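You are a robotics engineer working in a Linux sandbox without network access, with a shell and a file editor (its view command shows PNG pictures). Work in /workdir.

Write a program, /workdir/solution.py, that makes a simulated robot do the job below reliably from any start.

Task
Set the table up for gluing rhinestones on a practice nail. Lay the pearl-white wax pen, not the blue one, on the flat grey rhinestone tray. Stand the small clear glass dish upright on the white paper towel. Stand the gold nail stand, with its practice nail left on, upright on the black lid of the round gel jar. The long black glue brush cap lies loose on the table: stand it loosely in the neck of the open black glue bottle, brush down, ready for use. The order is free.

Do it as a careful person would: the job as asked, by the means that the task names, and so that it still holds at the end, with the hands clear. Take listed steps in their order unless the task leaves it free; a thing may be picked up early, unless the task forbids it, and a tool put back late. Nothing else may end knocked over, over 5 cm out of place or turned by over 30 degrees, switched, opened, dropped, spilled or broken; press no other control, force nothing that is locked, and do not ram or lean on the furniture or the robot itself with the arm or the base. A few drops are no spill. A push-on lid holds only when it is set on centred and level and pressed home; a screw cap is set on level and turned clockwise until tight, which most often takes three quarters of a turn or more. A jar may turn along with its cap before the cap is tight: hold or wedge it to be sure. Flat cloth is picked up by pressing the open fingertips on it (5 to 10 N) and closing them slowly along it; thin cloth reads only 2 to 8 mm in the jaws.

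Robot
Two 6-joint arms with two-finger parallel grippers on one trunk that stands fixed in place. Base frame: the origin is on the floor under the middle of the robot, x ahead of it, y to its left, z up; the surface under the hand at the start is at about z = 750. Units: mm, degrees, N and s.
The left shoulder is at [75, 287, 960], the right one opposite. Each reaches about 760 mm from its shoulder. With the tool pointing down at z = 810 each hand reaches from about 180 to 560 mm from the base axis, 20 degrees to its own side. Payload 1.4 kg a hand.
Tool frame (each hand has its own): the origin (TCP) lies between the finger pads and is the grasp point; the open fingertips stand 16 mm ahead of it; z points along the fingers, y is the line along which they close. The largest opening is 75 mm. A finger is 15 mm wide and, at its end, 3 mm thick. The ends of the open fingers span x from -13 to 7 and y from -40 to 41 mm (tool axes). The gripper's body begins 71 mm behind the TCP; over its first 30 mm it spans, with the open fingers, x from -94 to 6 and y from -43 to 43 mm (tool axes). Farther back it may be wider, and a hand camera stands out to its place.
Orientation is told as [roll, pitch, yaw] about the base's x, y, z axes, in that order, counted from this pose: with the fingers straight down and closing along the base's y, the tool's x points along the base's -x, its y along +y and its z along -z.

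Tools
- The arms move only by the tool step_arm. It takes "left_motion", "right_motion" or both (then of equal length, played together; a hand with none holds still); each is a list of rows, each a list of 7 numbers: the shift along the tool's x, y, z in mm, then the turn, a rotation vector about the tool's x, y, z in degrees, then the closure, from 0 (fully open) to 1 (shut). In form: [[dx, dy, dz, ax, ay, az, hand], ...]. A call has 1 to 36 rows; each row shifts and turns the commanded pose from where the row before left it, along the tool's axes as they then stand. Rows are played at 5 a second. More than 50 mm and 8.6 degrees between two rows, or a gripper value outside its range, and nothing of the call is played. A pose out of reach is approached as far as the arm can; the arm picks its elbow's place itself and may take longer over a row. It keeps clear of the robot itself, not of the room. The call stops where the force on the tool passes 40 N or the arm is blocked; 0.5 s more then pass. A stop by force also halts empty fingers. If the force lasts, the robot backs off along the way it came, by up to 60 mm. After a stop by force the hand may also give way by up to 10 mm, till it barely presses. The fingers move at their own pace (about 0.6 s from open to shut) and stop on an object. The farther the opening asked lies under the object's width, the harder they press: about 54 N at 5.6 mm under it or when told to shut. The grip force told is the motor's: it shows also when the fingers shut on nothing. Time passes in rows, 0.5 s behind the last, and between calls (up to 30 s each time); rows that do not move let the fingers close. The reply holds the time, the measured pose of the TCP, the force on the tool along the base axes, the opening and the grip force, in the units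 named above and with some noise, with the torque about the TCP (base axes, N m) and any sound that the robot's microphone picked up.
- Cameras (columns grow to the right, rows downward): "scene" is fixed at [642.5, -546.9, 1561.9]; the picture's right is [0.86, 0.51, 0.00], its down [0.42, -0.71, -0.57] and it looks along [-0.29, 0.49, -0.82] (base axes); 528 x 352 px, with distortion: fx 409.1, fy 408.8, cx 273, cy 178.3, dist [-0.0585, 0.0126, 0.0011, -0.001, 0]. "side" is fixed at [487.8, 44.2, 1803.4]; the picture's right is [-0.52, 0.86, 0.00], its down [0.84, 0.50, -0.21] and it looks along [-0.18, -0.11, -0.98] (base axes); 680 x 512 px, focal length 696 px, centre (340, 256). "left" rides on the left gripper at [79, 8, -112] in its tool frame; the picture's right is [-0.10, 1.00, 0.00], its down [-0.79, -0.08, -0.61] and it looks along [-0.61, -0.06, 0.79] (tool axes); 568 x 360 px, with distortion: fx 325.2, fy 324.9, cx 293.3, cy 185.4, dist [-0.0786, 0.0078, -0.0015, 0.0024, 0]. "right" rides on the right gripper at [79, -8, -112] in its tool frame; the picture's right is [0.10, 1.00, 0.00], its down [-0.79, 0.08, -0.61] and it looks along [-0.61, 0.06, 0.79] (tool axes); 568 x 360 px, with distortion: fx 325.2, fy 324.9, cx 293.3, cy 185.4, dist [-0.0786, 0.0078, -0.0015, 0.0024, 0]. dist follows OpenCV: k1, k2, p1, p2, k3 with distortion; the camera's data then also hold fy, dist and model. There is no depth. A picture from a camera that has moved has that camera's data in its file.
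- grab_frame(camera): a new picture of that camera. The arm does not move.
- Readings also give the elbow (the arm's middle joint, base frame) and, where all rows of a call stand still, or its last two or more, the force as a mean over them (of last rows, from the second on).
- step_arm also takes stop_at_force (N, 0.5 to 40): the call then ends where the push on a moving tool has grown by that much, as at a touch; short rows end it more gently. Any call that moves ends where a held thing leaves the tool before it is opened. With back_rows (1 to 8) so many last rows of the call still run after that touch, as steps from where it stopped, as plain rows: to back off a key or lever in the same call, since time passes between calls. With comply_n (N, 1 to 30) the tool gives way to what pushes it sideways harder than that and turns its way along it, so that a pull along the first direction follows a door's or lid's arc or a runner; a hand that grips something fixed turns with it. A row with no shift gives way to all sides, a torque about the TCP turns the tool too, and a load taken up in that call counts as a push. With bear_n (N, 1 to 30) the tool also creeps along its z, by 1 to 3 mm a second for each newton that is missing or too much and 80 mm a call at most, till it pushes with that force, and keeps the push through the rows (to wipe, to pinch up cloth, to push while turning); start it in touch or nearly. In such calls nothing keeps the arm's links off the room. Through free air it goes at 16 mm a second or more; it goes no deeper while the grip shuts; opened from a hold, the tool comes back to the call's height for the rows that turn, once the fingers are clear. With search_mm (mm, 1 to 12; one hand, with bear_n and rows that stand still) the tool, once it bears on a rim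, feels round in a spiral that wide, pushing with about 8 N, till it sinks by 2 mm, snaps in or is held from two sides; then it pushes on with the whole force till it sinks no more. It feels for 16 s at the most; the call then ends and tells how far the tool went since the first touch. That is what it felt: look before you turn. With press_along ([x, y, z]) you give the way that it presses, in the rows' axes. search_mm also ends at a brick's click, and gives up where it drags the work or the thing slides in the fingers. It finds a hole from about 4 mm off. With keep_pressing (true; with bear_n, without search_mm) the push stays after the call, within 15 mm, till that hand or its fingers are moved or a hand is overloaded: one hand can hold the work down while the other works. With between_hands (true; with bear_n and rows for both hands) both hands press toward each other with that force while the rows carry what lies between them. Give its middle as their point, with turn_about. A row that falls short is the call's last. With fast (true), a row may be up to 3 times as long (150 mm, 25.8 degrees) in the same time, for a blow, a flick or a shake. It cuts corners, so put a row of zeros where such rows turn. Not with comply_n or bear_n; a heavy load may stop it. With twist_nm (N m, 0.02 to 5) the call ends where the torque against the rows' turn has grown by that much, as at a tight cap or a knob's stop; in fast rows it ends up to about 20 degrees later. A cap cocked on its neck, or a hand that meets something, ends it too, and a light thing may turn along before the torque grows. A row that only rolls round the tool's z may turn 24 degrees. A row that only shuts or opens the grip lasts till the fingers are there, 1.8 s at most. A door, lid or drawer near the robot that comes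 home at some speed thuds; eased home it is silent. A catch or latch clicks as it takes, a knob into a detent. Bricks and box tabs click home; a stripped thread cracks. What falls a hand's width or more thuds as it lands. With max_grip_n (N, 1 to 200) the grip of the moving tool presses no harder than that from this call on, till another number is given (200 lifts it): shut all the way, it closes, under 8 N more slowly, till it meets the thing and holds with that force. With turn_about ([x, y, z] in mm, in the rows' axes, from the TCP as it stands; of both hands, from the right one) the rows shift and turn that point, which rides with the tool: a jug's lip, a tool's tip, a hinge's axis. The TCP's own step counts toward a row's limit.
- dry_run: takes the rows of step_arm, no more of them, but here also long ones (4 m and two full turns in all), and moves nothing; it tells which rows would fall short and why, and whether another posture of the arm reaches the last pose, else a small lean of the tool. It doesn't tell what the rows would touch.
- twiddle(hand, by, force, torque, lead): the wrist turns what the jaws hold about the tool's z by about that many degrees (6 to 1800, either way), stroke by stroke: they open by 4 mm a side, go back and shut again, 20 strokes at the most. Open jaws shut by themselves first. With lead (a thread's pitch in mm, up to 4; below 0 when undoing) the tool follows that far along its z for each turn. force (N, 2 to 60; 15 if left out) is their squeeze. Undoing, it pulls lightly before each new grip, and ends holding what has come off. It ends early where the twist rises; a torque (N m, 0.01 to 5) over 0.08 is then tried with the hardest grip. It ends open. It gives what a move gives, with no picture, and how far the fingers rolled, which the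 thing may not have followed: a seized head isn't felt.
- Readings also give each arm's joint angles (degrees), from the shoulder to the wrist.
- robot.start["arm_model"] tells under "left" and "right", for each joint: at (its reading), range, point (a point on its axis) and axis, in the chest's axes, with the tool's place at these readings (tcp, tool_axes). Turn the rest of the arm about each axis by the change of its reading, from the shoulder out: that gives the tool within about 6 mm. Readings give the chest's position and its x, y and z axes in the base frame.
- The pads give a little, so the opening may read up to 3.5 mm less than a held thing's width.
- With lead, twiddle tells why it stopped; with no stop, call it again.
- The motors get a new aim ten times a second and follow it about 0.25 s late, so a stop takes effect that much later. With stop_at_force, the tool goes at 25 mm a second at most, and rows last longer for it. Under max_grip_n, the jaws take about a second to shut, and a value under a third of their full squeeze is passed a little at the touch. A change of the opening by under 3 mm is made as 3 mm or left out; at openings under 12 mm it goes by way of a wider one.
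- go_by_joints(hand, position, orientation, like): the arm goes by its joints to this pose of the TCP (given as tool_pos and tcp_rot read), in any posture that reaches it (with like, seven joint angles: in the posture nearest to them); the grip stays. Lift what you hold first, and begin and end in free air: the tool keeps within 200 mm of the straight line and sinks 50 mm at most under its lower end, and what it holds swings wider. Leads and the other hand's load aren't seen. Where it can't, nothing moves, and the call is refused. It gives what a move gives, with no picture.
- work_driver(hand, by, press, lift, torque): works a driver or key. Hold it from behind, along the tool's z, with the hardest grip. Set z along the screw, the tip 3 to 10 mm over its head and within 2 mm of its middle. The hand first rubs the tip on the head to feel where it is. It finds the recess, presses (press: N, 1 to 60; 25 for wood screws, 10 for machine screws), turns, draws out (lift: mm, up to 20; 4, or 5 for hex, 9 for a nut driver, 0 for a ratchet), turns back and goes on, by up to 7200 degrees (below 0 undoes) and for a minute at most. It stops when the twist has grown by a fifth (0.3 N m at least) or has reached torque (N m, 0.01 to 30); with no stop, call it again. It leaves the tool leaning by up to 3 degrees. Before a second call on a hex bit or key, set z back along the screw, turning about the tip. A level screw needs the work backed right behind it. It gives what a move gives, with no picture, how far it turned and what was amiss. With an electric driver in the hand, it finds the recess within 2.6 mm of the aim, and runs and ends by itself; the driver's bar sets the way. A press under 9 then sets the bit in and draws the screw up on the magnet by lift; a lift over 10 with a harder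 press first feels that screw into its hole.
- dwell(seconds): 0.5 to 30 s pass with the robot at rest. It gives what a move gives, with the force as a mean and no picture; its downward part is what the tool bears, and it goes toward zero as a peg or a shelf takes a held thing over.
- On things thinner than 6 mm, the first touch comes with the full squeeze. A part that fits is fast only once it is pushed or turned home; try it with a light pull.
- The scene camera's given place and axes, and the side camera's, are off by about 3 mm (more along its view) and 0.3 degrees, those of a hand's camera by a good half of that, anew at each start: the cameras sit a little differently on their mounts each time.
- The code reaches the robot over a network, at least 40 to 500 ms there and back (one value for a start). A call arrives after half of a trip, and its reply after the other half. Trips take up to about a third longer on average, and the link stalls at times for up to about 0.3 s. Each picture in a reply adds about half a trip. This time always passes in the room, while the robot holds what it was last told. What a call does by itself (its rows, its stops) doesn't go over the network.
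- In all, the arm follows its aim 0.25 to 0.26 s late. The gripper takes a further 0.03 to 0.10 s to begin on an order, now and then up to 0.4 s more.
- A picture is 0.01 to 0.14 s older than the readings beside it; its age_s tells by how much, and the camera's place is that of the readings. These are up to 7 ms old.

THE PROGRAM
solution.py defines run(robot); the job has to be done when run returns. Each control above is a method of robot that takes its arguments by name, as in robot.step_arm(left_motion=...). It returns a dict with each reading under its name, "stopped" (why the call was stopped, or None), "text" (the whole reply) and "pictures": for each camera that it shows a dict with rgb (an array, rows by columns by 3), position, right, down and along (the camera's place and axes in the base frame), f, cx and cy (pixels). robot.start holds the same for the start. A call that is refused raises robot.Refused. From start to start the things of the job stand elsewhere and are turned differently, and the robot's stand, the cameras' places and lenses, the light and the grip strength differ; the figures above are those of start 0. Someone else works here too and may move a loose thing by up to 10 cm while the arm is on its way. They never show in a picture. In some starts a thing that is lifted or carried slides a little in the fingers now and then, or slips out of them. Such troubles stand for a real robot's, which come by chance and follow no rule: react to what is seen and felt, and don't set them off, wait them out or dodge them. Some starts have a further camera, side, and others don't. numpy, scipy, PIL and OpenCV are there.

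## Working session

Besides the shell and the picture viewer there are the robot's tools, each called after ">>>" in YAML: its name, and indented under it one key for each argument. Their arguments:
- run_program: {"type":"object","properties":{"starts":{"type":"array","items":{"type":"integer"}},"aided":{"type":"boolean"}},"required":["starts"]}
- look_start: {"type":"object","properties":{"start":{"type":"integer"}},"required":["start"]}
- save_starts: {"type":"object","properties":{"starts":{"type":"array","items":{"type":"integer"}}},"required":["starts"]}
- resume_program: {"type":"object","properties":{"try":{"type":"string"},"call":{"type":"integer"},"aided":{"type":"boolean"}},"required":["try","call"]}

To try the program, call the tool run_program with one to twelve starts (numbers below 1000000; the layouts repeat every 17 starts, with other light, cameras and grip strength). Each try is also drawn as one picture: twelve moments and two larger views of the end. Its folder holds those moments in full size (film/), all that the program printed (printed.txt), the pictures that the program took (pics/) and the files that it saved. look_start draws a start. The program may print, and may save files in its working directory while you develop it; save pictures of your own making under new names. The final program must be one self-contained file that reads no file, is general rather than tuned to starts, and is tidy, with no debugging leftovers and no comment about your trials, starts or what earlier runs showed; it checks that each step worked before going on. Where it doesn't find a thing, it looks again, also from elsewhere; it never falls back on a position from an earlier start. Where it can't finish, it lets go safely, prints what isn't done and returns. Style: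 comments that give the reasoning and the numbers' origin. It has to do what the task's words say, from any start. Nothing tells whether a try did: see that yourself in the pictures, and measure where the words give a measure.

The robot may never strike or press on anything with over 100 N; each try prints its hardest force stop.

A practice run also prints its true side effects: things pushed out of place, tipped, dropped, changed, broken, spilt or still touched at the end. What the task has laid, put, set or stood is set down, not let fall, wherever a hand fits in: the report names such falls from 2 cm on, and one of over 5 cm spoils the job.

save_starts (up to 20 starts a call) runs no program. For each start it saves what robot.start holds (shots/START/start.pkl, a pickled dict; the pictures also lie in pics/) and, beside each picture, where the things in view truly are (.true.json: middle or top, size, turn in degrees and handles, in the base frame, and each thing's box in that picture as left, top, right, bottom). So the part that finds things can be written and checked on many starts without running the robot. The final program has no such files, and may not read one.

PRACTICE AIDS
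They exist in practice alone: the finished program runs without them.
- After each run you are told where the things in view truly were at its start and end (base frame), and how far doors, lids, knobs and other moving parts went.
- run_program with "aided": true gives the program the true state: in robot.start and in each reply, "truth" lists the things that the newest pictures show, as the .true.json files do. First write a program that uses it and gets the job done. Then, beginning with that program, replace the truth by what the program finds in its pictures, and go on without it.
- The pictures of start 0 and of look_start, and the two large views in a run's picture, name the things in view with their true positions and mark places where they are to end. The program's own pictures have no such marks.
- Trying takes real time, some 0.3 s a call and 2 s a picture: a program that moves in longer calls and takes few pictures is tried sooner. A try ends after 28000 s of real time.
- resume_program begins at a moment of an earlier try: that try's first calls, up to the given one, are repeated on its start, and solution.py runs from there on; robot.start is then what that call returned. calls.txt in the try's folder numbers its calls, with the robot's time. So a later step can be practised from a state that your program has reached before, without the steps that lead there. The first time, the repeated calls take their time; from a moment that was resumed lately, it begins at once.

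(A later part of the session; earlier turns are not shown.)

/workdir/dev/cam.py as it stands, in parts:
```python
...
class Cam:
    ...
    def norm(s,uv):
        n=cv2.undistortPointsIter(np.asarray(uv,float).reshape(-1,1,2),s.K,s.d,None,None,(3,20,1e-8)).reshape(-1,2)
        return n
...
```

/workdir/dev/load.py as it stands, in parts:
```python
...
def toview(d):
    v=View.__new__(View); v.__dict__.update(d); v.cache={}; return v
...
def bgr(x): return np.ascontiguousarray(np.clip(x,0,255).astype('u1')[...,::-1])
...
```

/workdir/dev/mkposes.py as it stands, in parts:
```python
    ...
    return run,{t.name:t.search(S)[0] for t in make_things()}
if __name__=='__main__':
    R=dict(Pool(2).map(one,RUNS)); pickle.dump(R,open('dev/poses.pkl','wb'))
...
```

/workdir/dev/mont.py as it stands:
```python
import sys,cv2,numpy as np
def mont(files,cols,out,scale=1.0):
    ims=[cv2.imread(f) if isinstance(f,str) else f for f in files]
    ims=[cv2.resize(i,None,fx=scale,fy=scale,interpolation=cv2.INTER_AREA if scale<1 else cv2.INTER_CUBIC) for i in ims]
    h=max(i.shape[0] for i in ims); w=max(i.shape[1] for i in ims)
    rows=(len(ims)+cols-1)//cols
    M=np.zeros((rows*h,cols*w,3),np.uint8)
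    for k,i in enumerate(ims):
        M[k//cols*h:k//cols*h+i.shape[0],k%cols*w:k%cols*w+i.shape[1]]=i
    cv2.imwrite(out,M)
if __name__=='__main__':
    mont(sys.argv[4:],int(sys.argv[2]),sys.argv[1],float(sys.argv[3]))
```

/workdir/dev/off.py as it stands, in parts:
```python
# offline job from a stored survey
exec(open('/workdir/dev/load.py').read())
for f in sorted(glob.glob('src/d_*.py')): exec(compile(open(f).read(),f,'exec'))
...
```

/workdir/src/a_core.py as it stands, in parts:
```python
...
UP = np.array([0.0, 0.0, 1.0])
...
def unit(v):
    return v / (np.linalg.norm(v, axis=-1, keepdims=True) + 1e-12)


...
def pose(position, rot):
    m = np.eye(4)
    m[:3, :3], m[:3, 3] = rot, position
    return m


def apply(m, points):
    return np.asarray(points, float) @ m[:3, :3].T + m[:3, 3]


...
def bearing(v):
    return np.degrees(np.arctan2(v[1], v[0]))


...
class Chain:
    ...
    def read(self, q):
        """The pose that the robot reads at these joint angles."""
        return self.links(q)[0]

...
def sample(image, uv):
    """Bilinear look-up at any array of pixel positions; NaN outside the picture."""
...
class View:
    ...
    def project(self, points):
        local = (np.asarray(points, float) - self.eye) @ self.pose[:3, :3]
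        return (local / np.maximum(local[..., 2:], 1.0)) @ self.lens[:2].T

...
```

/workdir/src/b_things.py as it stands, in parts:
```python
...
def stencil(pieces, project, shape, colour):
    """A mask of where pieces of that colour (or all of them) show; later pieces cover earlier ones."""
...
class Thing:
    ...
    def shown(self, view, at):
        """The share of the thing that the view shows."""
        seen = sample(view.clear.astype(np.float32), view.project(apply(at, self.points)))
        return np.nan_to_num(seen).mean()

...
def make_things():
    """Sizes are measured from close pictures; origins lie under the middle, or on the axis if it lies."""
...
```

>>> run_program:
  starts: [17,18,22,28]
  aided: true

```text
start 17: the program ran to its end; ended at 398 s after 189 calls; force stops 0; side effects: none; picture: runs/010_start17/film.png
truly, at the start (base frame, mm): pearl wax pen middle [299.0, -76.0, 755.0], turned -68.0 degrees; rhinestone tray middle [399.0, 86.0, 754.0], turned -100.0 degrees; dappen dish middle [353.0, 312.0, 764.0], turned -31.0 degrees; paper towel middle [519.0, 111.0, 751.0], its own corners [[556.0, 181.0, 750.0], [556.0, 181.0, 751.0], [591.0, 77.0, 751.0], [591.0, 77.0, 750.0]], 53% lying open; gold nail stand middle [450.0, -370.0, 768.0], turned 90.0 degrees; gel jar lid middle [496.0, -234.0, 789.0], turned 90.0 degrees; glue brush cap middle [418.0, -70.0, 759.0], turned 90.0 degrees; nail glue bottle middle [497.0, -60.0, 778.0], turned 126.0 degrees; primer brush cap middle [383.0, -275.0, 787.0], turned 98.0 degrees; nail drill handpiece middle [315.0, 197.0, 766.0], turned 90.0 degrees; handpiece cradle middle [315.0, 200.0, 761.0], turned 90.0 degrees; primer bottle middle [383.0, -275.0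, 774.0], turned 98.0 degrees; cotton swab middle [336.0, -279.0, 752.0], turned -168.0 degrees; liner brush middle [424.0, -219.0, 755.0], turned 23.0 degrees; sanding band middle [315.0, 281.0, 766.0], turned to -0.0 degrees (shut 0.0, open 360.0); blue wax pen middle [383.0, -294.0, 756.0], turned -173.0 degrees
truly, at the end (base frame, mm): pearl wax pen middle [400.0, 81.0, 763.0], turned -99.0 degrees; rhinestone tray middle [399.0, 86.0, 754.0], turned -100.0 degrees; dappen dish middle [518.0, 109.0, 765.0], turned -61.0 degrees; paper towel middle [519.0, 111.0, 751.0], its own corners [[556.0, 181.0, 750.0], [556.0, 181.0, 751.0], [591.0, 77.0, 751.0], [591.0, 77.0, 750.0]], 53% lying open; gold nail stand middle [500.0, -237.0, 813.0], turned 90.0 degrees; gel jar lid middle [495.0, -236.0, 789.0], turned 90.0 degrees; glue brush cap middle [418.0, -70.0, 759.0], turned 90.0 degrees; nail glue bottle middle [497.0, -60.0, 778.0], turned 126.0 degrees; sanding band middle [315.0, 281.0, 766.0], turned to -0.0 degrees (shut 0.0, open 360.0); primer brush cap middle [383.0, -275.0, 787.0], turned 98.0 degrees; cherry brush cap middle [415.0, 335.0, 789.0], turned 76.0 degrees; cotton swab middle [336.0, -279.0, 752.0], turned -168.0 degrees; direction slider middle [353.0, -490.0, 825.0], slid to 0.0 (shut 0.0, open 14.0); rose brush cap middle [423.0, 385.0, 789.0], turned 84.0 degrees; primer bottle middle [383.0, -275.0, 774.0], turned 98.0 degrees; nail drill handpiece middle [315.0, 197.0, 766.0], turned 90.0 degrees
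truly, parts that move: sanding band turns from 0 (shut) to 360 (open) degrees: -0 at the start, -0 to -0 on the way, -0 at the end; direction slider slides from 0 (shut) to 14 (open) mm: 0 at the start, 0 to 0 on the way, 0 at the end; drill power switch turns from -13 (shut) to 13 (open) degrees: -13 at the start, -13 to -13 on the way, -13 at the end; speed dial turns from 0 (shut) to 270 (open) degrees: 0 at the start, 0 to 0 on the way, 0 at the end; rhinestone box lid turns from 0 (shut) to 115 (open) degrees: -0 at the start, -0 to -0 on the way, -0 at the end
real 464 cpu 86 calls 189

start 18: the program ran to its end; ended at 369 s after 195 calls; force stops 0; side effects: none; picture: runs/010_start18/film.png
truly, at the start (base frame, mm): pearl wax pen middle [238.0, 8.0, 755.0], turned -101.0 degrees; rhinestone tray middle [339.0, 161.0, 754.0], turned -92.0 degrees; dappen dish middle [375.0, 293.0, 764.0], turned -48.0 degrees; paper towel middle [469.0, 160.0, 751.0], its own corners [[506.0, 231.0, 750.0], [506.0, 231.0, 751.0], [541.0, 127.0, 751.0], [541.0, 127.0, 750.0]], 53% lying open; gold nail stand middle [400.0, -320.0, 768.0], turned 90.0 degrees; gel jar lid middle [446.0, -184.0, 789.0], turned 90.0 degrees; glue brush cap middle [368.0, -20.0, 759.0], turned 90.0 degrees; nail glue bottle middle [428.0, -69.0, 778.0], turned 18.0 degrees; primer brush cap middle [333.0, -225.0, 787.0], turned 98.0 degrees; primer bottle middle [333.0, -225.0, 774.0], turned 98.0 degrees; liner brush middle [374.0, -169.0, 755.0], turned 23.0 degrees; cotton swab middle [286.0, -229.0, 752.0], turned -168.0 degrees; blue wax pen middle [333.0, -244.0, 756.0], turned -173.0 degrees; nail drill handpiece middle [265.0, 247.0, 766.0], turned 90.0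 degrees; builder gel jar middle [446.0, -184.0, 770.0], turned 90.0 degrees; handpiece cradle middle [265.0, 250.0, 761.0], turned 90.0 degrees
truly, at the end (base frame, mm): pearl wax pen middle [339.0, 160.0, 763.0], turned -91.0 degrees; rhinestone tray middle [339.0, 161.0, 754.0], turned -92.0 degrees; dappen dish middle [467.0, 159.0, 765.0], turned -95.0 degrees; paper towel middle [469.0, 161.0, 751.0], its own corners [[506.0, 231.0, 750.0], [506.0, 231.0, 751.0], [541.0, 127.0, 751.0], [541.0, 127.0, 750.0]], 54% lying open; gold nail stand middle [448.0, -186.0, 813.0], turned 74.0 degrees; gel jar lid middle [446.0, -185.0, 789.0], turned 89.0 degrees; glue brush cap middle [368.0, -20.0, 759.0], turned 90.0 degrees; nail glue bottle middle [428.0, -69.0, 778.0], turned 18.0 degrees; direction slider middle [303.0, -440.0, 825.0], slid to 0.0 (shut 0.0, open 14.0); sanding band middle [265.0, 331.0, 766.0], turned to -0.0 degrees (shut 0.0, open 360.0); drill power switch middle [344.0, -432.0, 822.0], turned to -13.0 degrees (shut -13.0, open 13.0); cherry brush cap middle [365.0, 385.0, 789.0], turned 76.0 degrees; primer brush cap middle [333.0, -225.0, 787.0], turned 98.0 degrees; nail drill handpiece middle [265.0, 247.0, 766.0], turned 90.0 degrees; handpiece cradle middle [265.0, 250.0, 761.0], turned 90.0 degrees; rose brush cap middle [373.0, 435.0, 789.0], turned 84.0 degrees
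truly, parts that move: sanding band turns from 0 (shut) to 360 (open) degrees: -0 at the start, -0 to -0 on the way, -0 at the end; direction slider slides from 0 (shut) to 14 (open) mm: 0 at the start, 0 to 0 on the way, 0 at the end; drill power switch turns from -13 (shut) to 13 (open) degrees: -13 at the start, -13 to -13 on the way, -13 at the end; speed dial turns from 0 (shut) to 270 (open) degrees: 0 at the start, 0 to 0 on the way, 0 at the end; rhinestone box lid turns from 0 (shut) to 115 (open) degrees: -0 at the start, -0 to -0 on the way, -0 at the end
real 436 cpu 84 calls 195

start 22: the program ran to its end; ended at 407 s after 203 calls; force stops 0; side effects: none; picture: runs/010_start22/film.png
truly, at the start (base frame, mm): pearl wax pen middle [476.0, 117.0, 755.0], turned 168.0 degrees; rhinestone tray middle [430.0, 220.0, 754.0], turned 90.0 degrees; dappen dish middle [447.0, 313.0, 764.0], turned -17.0 degrees; paper towel middle [569.0, 210.0, 751.0], its own corners [[606.0, 281.0, 750.0], [606.0, 281.0, 751.0], [641.0, 177.0, 751.0], [641.0, 177.0, 750.0]], 53% lying open; gold nail stand middle [500.0, -270.0, 768.0], turned 90.0 degrees; gel jar lid middle [546.0, -134.0, 789.0], turned 90.0 degrees; glue brush cap middle [467.0, 30.0, 759.0], turned 90.0 degrees; nail glue bottle middle [387.0, 2.0, 778.0], turned -88.0 degrees; nail drill handpiece middle [365.0, 297.0, 766.0], turned 90.0 degrees; primer brush cap middle [433.0, -175.0, 787.0], turned 98.0 degrees; handpiece cradle middle [365.0, 300.0, 761.0], turned 90.0 degrees; cotton swab middle [386.0, -179.0, 752.0], turned -168.0 degrees; primer bottle middle [433.0, -175.0, 774.0], turned 98.0 degrees; liner brush middle [474.0, -119.0, 755.0], turned 23.0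 degrees; blue wax pen middle [433.0, -194.0, 756.0], turned -173.0 degrees; coiled cord middle [305.0, -89.0, 678.0]
truly, at the end (base frame, mm): pearl wax pen middle [432.0, 223.0, 763.0], turned 104.0 degrees; rhinestone tray middle [430.0, 220.0, 754.0], turned 90.0 degrees; dappen dish middle [566.0, 209.0, 765.0], turned 86.0 degrees; paper towel middle [569.0, 210.0, 751.0], its own corners [[606.0, 281.0, 750.0], [606.0, 281.0, 751.0], [641.0, 177.0, 751.0], [641.0, 177.0, 750.0]], 54% lying open; gold nail stand middle [541.0, -141.0, 813.0], turned 71.0 degrees; gel jar lid middle [545.0, -135.0, 789.0], turned 91.0 degrees; glue brush cap middle [467.0, 30.0, 759.0], turned 90.0 degrees; nail glue bottle middle [387.0, 2.0, 778.0], turned -88.0 degrees; direction slider middle [403.0, -390.0, 825.0], slid to 0.0 (shut 0.0, open 14.0); nail drill handpiece middle [365.0, 297.0, 766.0], turned 90.0 degrees; sanding band middle [365.0, 381.0, 766.0], turned to -0.0 degrees (shut 0.0, open 360.0); drill power switch middle [443.0, -382.0, 822.0], turned to -13.0 degrees (shut -13.0, open 13.0); handpiece cradle middle [365.0, 300.0, 761.0], turned 90.0 degrees; speed dial middle [442.0, -441.0, 826.0], turned to 0.0 degrees (shut 0.0, open 270.0); nail drill control box middle [425.0, -420.0, 785.0], turned 90.0 degrees; primer brush cap middle [433.0, -175.0, 787.0], turned 98.0 degrees
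truly, parts that move: sanding band turns from 0 (shut) to 360 (open) degrees: -0 at the start, -0 to -0 on the way, -0 at the end; direction slider slides from 0 (shut) to 14 (open) mm: 0 at the start, 0 to 0 on the way, 0 at the end; drill power switch turns from -13 (shut) to 13 (open) degrees: -13 at the start, -13 to -13 on the way, -13 at the end; speed dial turns from 0 (shut) to 270 (open) degrees: 0 at the start, 0 to 0 on the way, 0 at the end
real 512 cpu 84 calls 203

start 28: the program ran to its end; ended at 463 s after 195 calls; force stops 0; side effects: none; picture: runs/010_start28/film.png
truly, at the start (base frame, mm): pearl wax pen middle [385.0, -17.0, 755.0], turned 8.0 degrees; rhinestone tray middle [448.0, 139.0, 754.0], turned 106.0 degrees; dappen dish middle [471.0, 227.0, 764.0], turned 87.0 degrees; paper towel middle [569.0, 111.0, 751.0], its own corners [[606.0, 181.0, 750.0], [606.0, 181.0, 751.0], [641.0, 77.0, 751.0], [641.0, 77.0, 750.0]], 53% lying open; gold nail stand middle [500.0, -370.0, 768.0], turned 90.0 degrees; gel jar lid middle [546.0, -234.0, 789.0], turned 90.0 degrees; glue brush cap middle [468.0, -70.0, 759.0], turned 90.0 degrees; nail glue bottle middle [511.0, -141.0, 778.0], turned -145.0 degrees; primer brush cap middle [433.0, -275.0, 787.0], turned 98.0 degrees; cotton swab middle [386.0, -279.0, 752.0], turned -168.0 degrees; primer bottle middle [433.0, -275.0, 774.0], turned 98.0 degrees; liner brush middle [474.0, -219.0, 755.0], turned 23.0 degrees; nail drill handpiece middle [365.0, 197.0, 766.0], turned 90.0 degrees; blue wax pen middle [433.0, -294.0, 756.0], turned -173.0 degrees; handpiece cradle middle [365.0, 200.0, 761.0], turned 90.0 degrees; coiled cord middle [305.0, -189.0,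 678.0]
truly, at the end (base frame, mm): pearl wax pen middle [448.0, 137.0, 763.0], turned -75.0 degrees; rhinestone tray middle [448.0, 139.0, 754.0], turned 106.0 degrees; dappen dish middle [568.0, 108.0, 765.0], turned 13.0 degrees; paper towel middle [569.0, 111.0, 751.0], its own corners [[606.0, 181.0, 750.0], [606.0, 181.0, 751.0], [641.0, 77.0, 751.0], [641.0, 77.0, 750.0]], 53% lying open; gold nail stand middle [551.0, -236.0, 813.0], turned 89.0 degrees; gel jar lid middle [546.0, -234.0, 789.0], turned 90.0 degrees; glue brush cap middle [468.0, -70.0, 759.0], turned 90.0 degrees; nail glue bottle middle [511.0, -141.0, 778.0], turned -145.0 degrees; sanding band middle [365.0, 281.0, 766.0], turned to -0.0 degrees (shut 0.0, open 360.0); primer brush cap middle [433.0, -275.0, 787.0], turned 98.0 degrees; cotton swab middle [386.0, -279.0, 752.0], turned -168.0 degrees; direction slider middle [403.0, -490.0, 825.0], slid to 0.0 (shut 0.0, open 14.0); nail drill handpiece middle [365.0, 197.0, 766.0], turned 90.0 degrees; handpiece cradle middle [365.0, 200.0, 761.0], turned 90.0 degrees; cherry brush cap middle [465.0, 335.0, 789.0], turned 76.0 degrees; primer bottle middle [433.0, -275.0, 774.0], turned 98.0 degrees
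truly, parts that move: sanding band turns from 0 (shut) to 360 (open) degrees: -0 at the start, -0 to -0 on the way, -0 at the end; direction slider slides from 0 (shut) to 14 (open) mm: 0 at the start, 0 to 0 on the way, 0 at the end; drill power switch turns from -13 (shut) to 13 (open) degrees: -13 at the start, -13 to -13 on the way, -13 at the end; clamp lamp switch turns from -13 (shut) to 13 (open) degrees: 13 at the start, 13 to 13 on the way, 13 at the end; speed dial turns from 0 (shut) to 270 (open) degrees: 0 at the start, 0 to 0 on the way, 0 at the end; rhinestone box lid turns from 0 (shut) to 115 (open) degrees: -0 at the start, -0 to -0 on the way, -0 at the end
real 513 cpu 87 calls 195
```

```bash
cd /workdir; tail -n +9 runs/010_start22/notes.txt; grep -h -A6 "plan stand" runs/010_start{17,18,28}/notes.txt | tail -n 30 | grep -v "confirm stand"; grep -h "set down\|confirm jar" runs/010_start{17,18,28}/notes.txt
cat > dev/snaps.py <<'E'
# usage: snaps.py run cols scale i j k ... : pictures with model overlays
exec(open('/workdir/dev/load.py').read())
TH={t.name:t for t in make_things()}
def draw(d,models=True):
    v=toview(d); im=bgr(v.rgb)
    if models:
        P=dict(d['poses'])
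        for side,(here,w,load,hold) in d['arms'].items():
            if load: P[load]=here@hold
        for n,t in TH.items():
            if P[n] is None or ((P[n][:3,3]-v.eye)@v.pose[:3,2])<20: continue
            for col in t.colours:
                m=stencil(t.pieces,lambda p:v.project(apply(P[n],p)),im.shape[:2],col)
                cv2.drawContours(im,cv2.findContours(m,cv2.RETR_LIST,cv2.CHAIN_APPROX_NONE)[0],-1,(0,255,0),1)
    return im
if __name__=='__main__':
    ims=[]
    for run in sys.argv[1].split(','):
        D=pickle.load(open(f'runs/{run}/log.pkl','rb'))
        for i in sys.argv[4:]:
            if int(i)<len(D['snaps']):
                im=draw(D['snaps'][int(i)],not os.environ.get('RAW')); cv2.putText(im,f"{run[-3:]} {i}",(4,14),0,0.5,(0,255,255)); ims.append(im)
    mont(ims,int(sys.argv[2]),'v/a.png',float(sys.argv[3]))
E
RAW=1 python dev/snaps.py 010_start22 3 0.85 2 3 5 8 9 11 14 15 17 12 13 16
```

```text
[44|0] plan pen 1.08 left [-12.0  -0.0   0.0] [-75.7  -0.0   0.0]
[50|1] confirm pen True [-0.3 -0.1  0.0  0.0  0.0  0.0] 0.83
[53|2] confirm pen True [-0.2 -0.2  0.0  0.0  0.0 -0.0] 0.83
[58|2] landed -1.40 [ 0.1 -0.3 -1.2 -0.1 -0.0  0.1]
[60|3] confirm pen True [-0.4  0.2  0.0  0.0  0.0  0.3] 0.75
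[62|3] width 8.90
[68|4] confirm tray True [-1.1 -0.1  0.0  0.0  0.0  0.3] 0.70
[73|4] set down -0.87 [ 1.1  0.3 -0.8 -0.1 -0.4  0.1]
[84|6] plan dish 2.97 left [-15.0  -0.0   0.0] [90.0 -0.0  0.0]
[90|7] confirm dish True [-0.1 -0.0  0.0  0.0  0.0  0.0] 0.39
[93|8] confirm dish True [ 0.1  0.0  0.0  0.0  0.0  0.0] 0.27
[101|9] confirm dish True [ 0.2 -0.1  0.0  0.0  0.0  0.0] 0.43
[103|9] width 39.90
[110|10] confirm towel True [ 0.1  0.5  0.0  0.0  0.0 -0.1] 0.43
[116|10] set down -1.07 [ 2.3 -0.5 -1.4 -0.2 -0.5 -0.0]
[127|12] plan stand 2.14 right [  0.0  16.0   0.0] [-15.0  16.0   0.0]
[133|13] confirm stand True [-0.1 -0.7  0.0  0.0  0.0  0.0] 0.85
[136|14] confirm stand True [-0.2 -0.0  0.0  0.0  0.0  0.0] 0.89
[140|14] landed 2.77 [ 0.6 -0.1  3.2  0.3 -0.0 -0.2]
[142|15] confirm stand True [-0.3  0.2  0.0  0.0  0.0  0.0] 0.86
[144|15] width 30.70
[149|16] confirm jar True [ 1.4  0.6  0.0  0.0  0.0  0.0] 0.75
[166|16] set down 6.24 [ 3.5  2.4  6.7  0.7 -1.3  0.1]
[122|12] plan stand 3.80 right [-15.0  16.0   0.0] [-15.0  16.0   0.0]
[135|14] landed 0.68 [ 0.7 -0.4  1.2  0.2 -0.1 -0.3]
[139|15] width 30.70
[144|16] confirm jar True [ 0.7  0.0  0.0  0.0  0.0  0.0] 0.79
--
[128|12] plan stand 2.11 right [  0.0  16.0   0.0] [-15.0  16.0   0.0]
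[145|14] landed 0.14 [ 0.7 -0.6  0.4 -0.1 -0.4 -0.2]
[149|15] width 30.50
[154|16] confirm jar True [ 0.7 -0.1  0.0  0.0  0.0  0.0] 0.80
--
[123|12] plan stand 1.99 right [-15.0  16.0   0.0] [-15.0  16.0   0.0]
[141|14] landed 1.52 [ 3.3 -0.8  2.1 -0.1 -0.4 -0.1]
[145|15] width 30.40
[150|16] confirm jar True [ 1.1 -0.1  0.0  0.0  0.0  0.0] 0.79
[72|4] set down -0.33 [ 0.1 -0.7 -0.1 -0.1 -0.5  0.0]
[111|10] set down -0.52 [ 2.4 -1.5 -0.3 -0.1 -0.3 -0.1]
[144|16] confirm jar True [ 0.7  0.0  0.0  0.0  0.0  0.0] 0.79
[152|16] set down 0.10 [ 2.5  0.4  0.4  0.0 -0.5 -0.2]
[73|4] set down -0.50 [ 0.2  0.6 -0.3 -0.0 -0.3  0.1]
[117|10] set down -0.88 [ 0.6 -0.6 -0.6 -0.1  0.1 -0.0]
[154|16] confirm jar True [ 0.7 -0.1  0.0  0.0  0.0  0.0] 0.80
[158|16] set down -0.32 [-0.1 -0.5 -0.0  0.1 -0.4 -0.0]
[71|4] set down 1.23 [ 0.1 -1.5  1.4 -0.2 -0.2 -0.1]
[112|10] set down -0.62 [ 1.7 -1.3 -0.4 -0.1 -0.2 -0.2]
[150|16] confirm jar True [ 1.1 -0.1  0.0  0.0  0.0  0.0] 0.79
[158|16] set down 0.12 [ 2.8  0.8  0.5  0.1 -0.5 -0.3]
```

View /workdir/v/a.png

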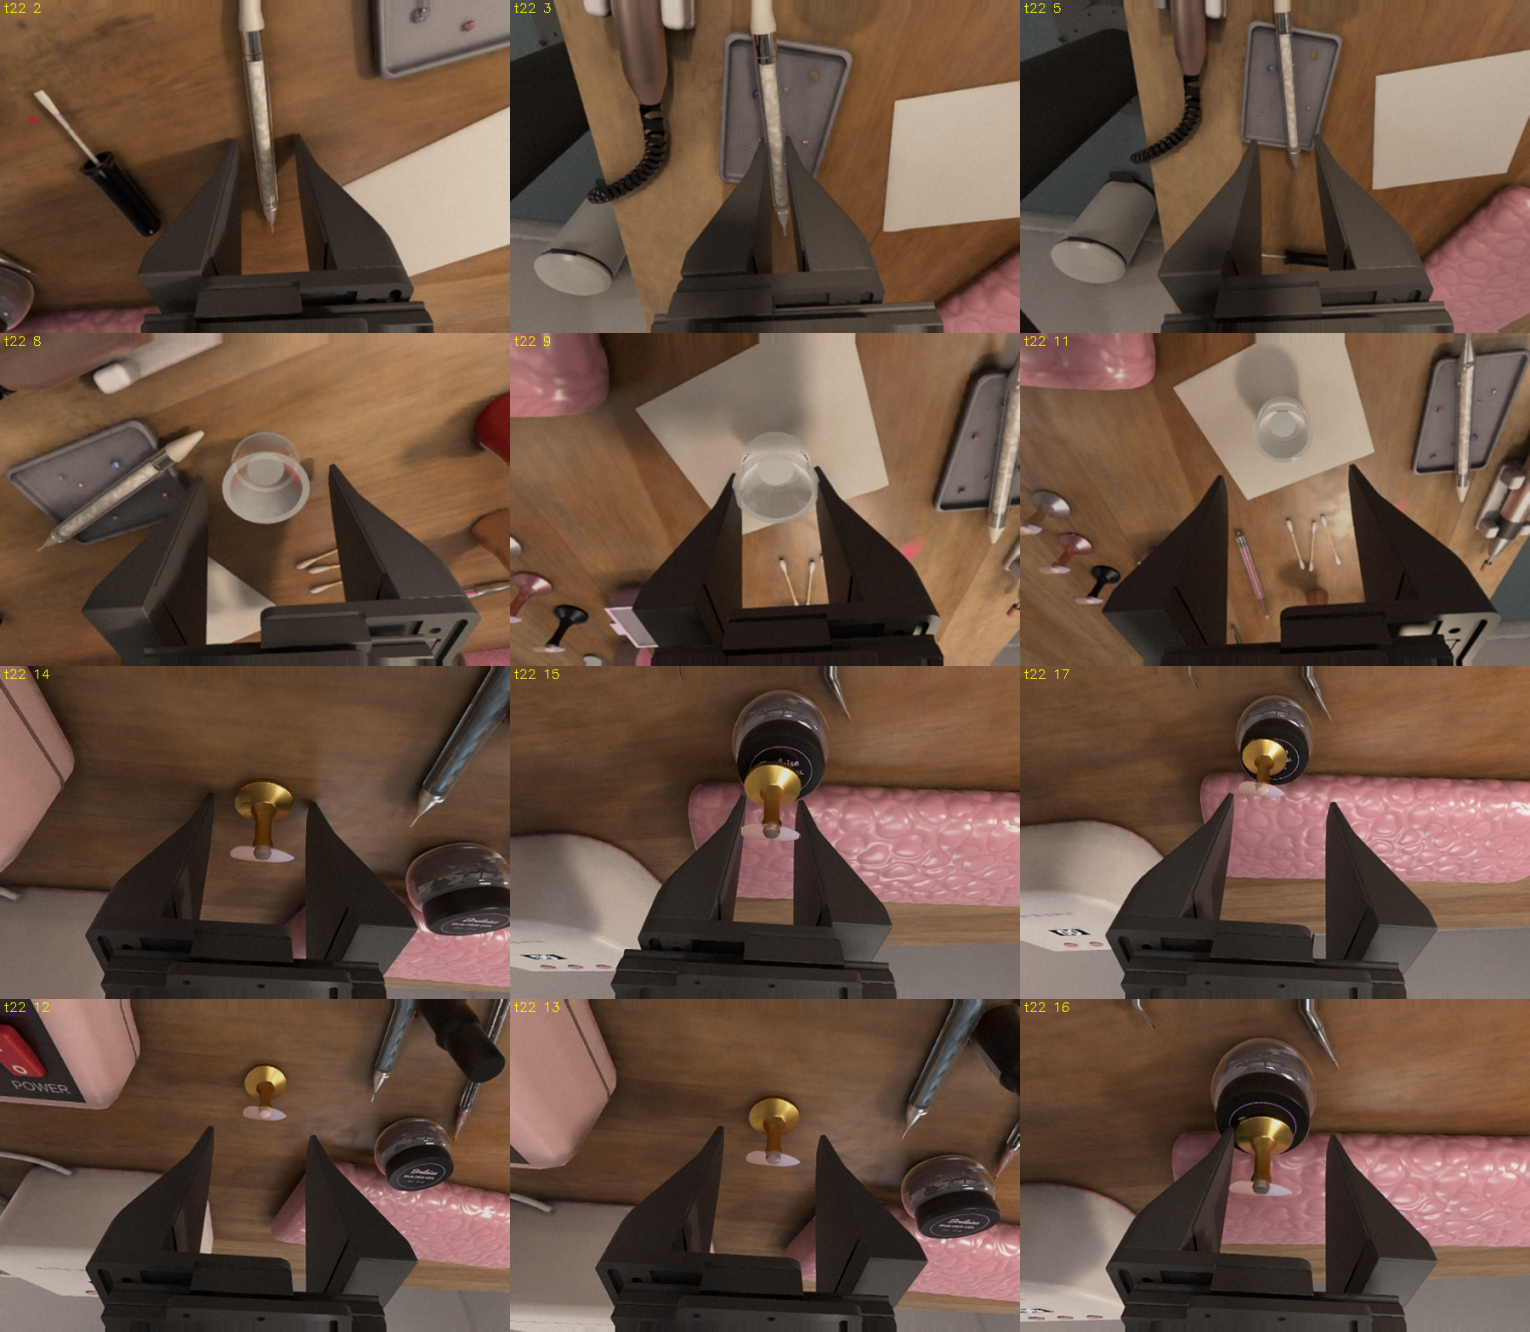

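```bash
cd /workdir; cat > dev/v6.py <<'E'
exec(open('/workdir/dev/load.py').read())
ims=[]
for run in sys.argv[1].split(','):
    D=pickle.load(open(f'runs/{run}/log.pkl','rb'))
    for i in map(int,sys.argv[2:]):
        v=toview(D['snaps'][i]); im=cv2.resize(bgr(v.rgb)[90:230,220:400],None,fx=2.2,fy=2.2,interpolation=cv2.INTER_CUBIC)
        cv2.putText(im,f"{run[-3:]} {i}",(4,14),0,0.5,(0,255,255)); ims.append(im)
mont(ims,len(sys.argv)-2,'v/a.png')
E
python dev/v6.py 010_start17,010_start18,010_start22,010_start28 14 15 16; python - <<'E'
import pickle
D=pickle.load(open('/workdir/runs/010_start22/log.pkl','rb'))
for i in range(140,170):
    n,kw,r=D['log'][i]
    if n=='step_arm': print(i,len(kw['right_motion']),r['right_tool_pos'],r['right_width'],r['right_grasp_force'],r['right_ft_force'],[l for l in r['text'].split('\n') if 'sound' in l or 'slid' in l])
E
```

```text
140 2 [499.9, -268.5, 767.1] 52.1 0.1 [-2.7, -1.0, 1.3] []
142 3 [500.3, -269.0, 767.1] 30.7 16.3 [-3.1, -0.6, 1.5] []
143 4 [500.3, -268.9, 767.1] 30.7 16.4 [-2.0, 0.2, 0.3] []
144 3 [494.7, -270.5, 769.4] 30.7 16.0 [1.8, 0.1, -3.4] []
145 24 [546.8, -134.6, 831.9] 28.1 15.8 [-8.1, -3.5, -0.5] []
146 3 [546.9, -134.5, 831.9] 28.1 16.2 [-6.4, -3.4, -0.6] []
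147 2 [546.9, -134.5, 831.9] 28.1 16.3 [-6.8, -3.7, -0.7] []
149 4 [549.9, -132.8, 825.7] 28.1 16.3 [-0.5, -1.0, 1.5] []
150 5 [551.4, -132.7, 824.8] 28.1 16.0 [9.7, 3.6, 4.8] []
151 5 [551.0, -132.2, 824.1] 28.1 16.5 [-8.1, -4.6, 2.8] []
152 5 [550.9, -131.7, 823.8] 28.1 16.5 [0.9, -1.0, 5.0] []
153 4 [550.9, -131.0, 823.7] 28.1 16.2 [8.4, 1.2, 7.2] []
154 4 [550.6, -131.0, 823.3] 28.1 16.3 [-6.5, -4.2, 5.9] []
155 4 [550.4, -130.9, 822.9] 28.1 16.6 [-8.4, -4.5, 5.9] []
156 4 [550.5, -130.6, 822.8] 28.1 16.1 [-1.3, -2.1, 8.0] []
157 4 [550.7, -130.5, 822.8] 28.1 16.8 [6.7, 1.7, 10.9] []
158 4 [550.4, -130.3, 822.7] 28.1 16.5 [5.4, 1.0, 11.0] []
159 4 [550.0, -130.0, 822.3] 28.1 16.4 [-5.9, -4.7, 9.5] []
160 4 [550.0, -129.9, 822.2] 28.1 15.7 [0.2, -1.2, 10.6] []
161 4 [550.0, -129.7, 822.0] 28.1 16.1 [0.2, -2.0, 12.6] []
162 4 [549.8, -129.6, 821.5] 28.1 16.4 [-6.4, -3.7, 11.9] []
163 4 [549.9, -129.2, 821.1] 28.1 16.4 [-4.5, -2.4, 13.7] []
164 7 [550.0, -128.9, 820.0] 28.1 16.1 [1.5, -0.7, 17.0] []
165 7 [550.0, -128.8, 820.4] 28.1 16.0 [1.7, -0.8, 16.3] []
166 3 [546.2, -127.9, 810.6] 32.0 0.2 [-2.4, -1.9, 11.2] []
167 3 [548.0, -121.3, 811.2] 51.8 0.1 [-1.9, -1.1, 10.9] []
168 2 [548.0, -121.3, 811.1] 51.8 0.1 [-2.6, -0.8, 10.7] []
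```

View /workdir/v/a.png

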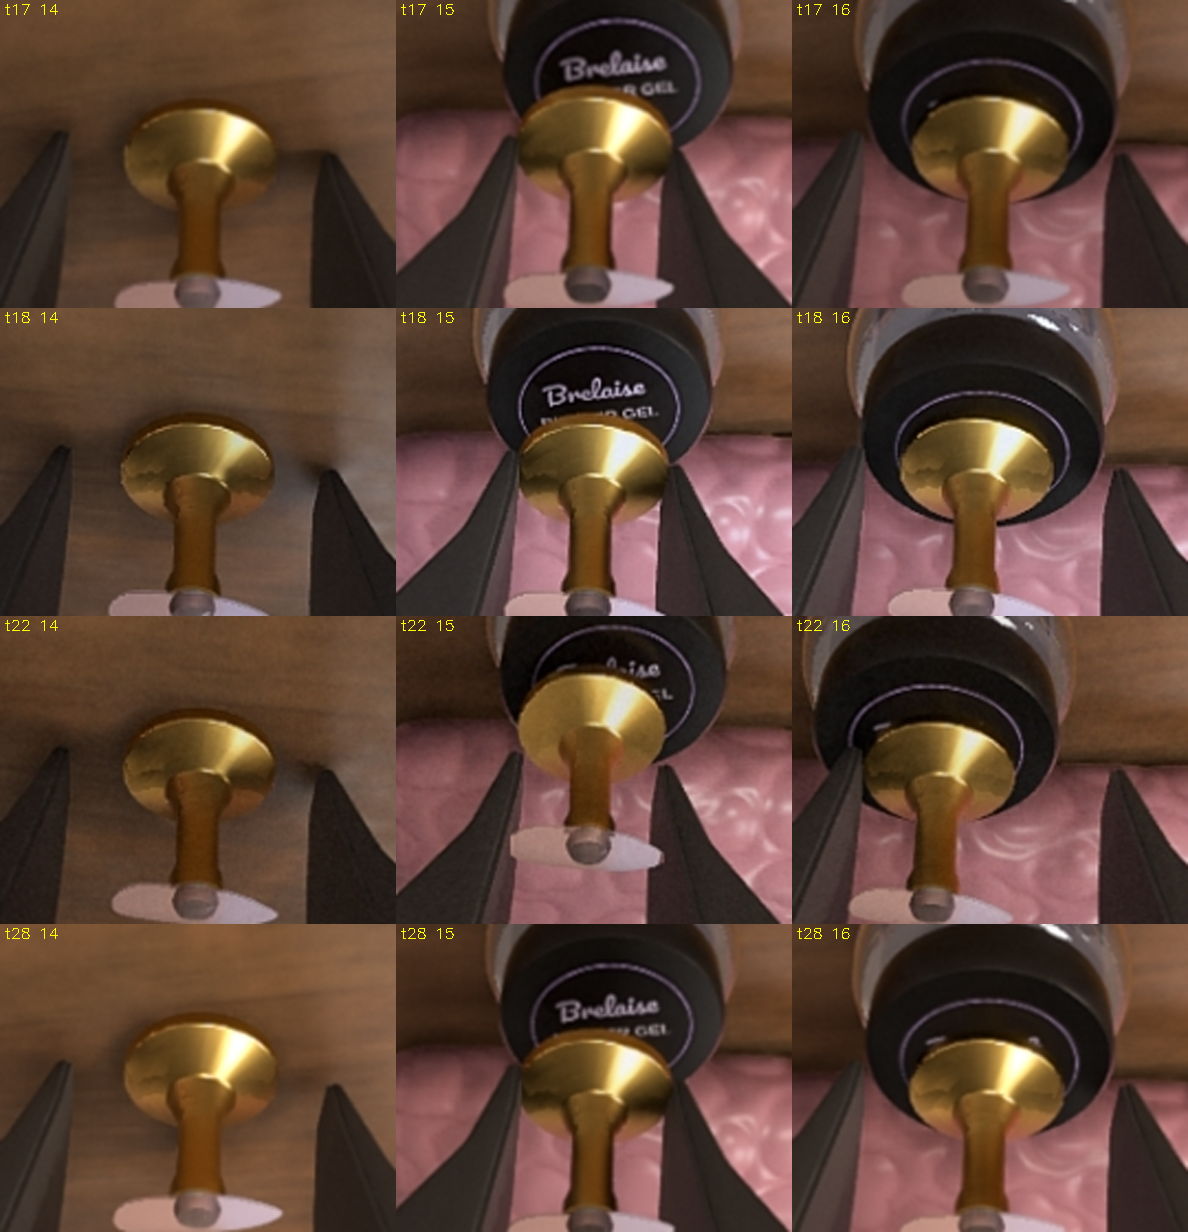

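```bash
cd /workdir; cat shots/*/pics/*.true.json | grep -o '"name": "[^"]*"' | sort | uniq -c | sort -rn | awk '{$1="";print}' | cut -d'"' -f4 | tr '\n' ';'; cat > dev/v7.py <<'E'
exec(open('/workdir/dev/load.py').read())
ims=[]
D=pickle.load(open('runs/010_start18/log.pkl','rb')); P=D['snaps'][14]['poses']['stand']
S=[toview(d) for d in D['survey']]+[toview(d) for d in D['snaps'][12:15]]
t={t.name:t for t in make_things()}['stand']
S=[v for v in S if t.shown(v,P)>0.9]; S.sort(key=lambda v:np.linalg.norm(v.eye-P[:3,3]))
for v in S[:6]:
    # picture plane through the stand, square to the line of sight, 10 px a mm
    c=P[:3,3]+[0,0,20]; z=unit(c-v.eye); x=unit(np.cross(z,UP)); y=np.cross(z,x)
    a,b=np.meshgrid(np.arange(-22,22,0.1),np.arange(-28,28,0.1))
    im=bgr(np.nan_to_num(sample(v.rgb.astype('f4'),v.project(c+a[...,None]*x+b[...,None]*y))))
    cv2.putText(im,f"az {bearing(z):.0f} el {np.degrees(np.arcsin(-z[2])):.0f} d {np.linalg.norm(c-v.eye):.0f}",(4,14),0,0.5,(0,255,255))
    for k in range(0,440,50): cv2.line(im,(k+20,550),(k+20,560),(0,255,255))
    ims.append(im)
mont(ims,3,'v/a.png')
E
python dev/v7.py
```

```text
rhinestone tray;primer brush cap;primer bottle;pearl wax pen;paper towel;nail glue bottle;nail drill handpiece;liner brush;gold nail stand;glue brush cap;gel jar lid;dappen dish;cotton swab;handpiece cradle;blue wax pen;sanding band;builder gel jar;large blue rhinestone;coiled cord;practice nail;cherry brush cap;
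```

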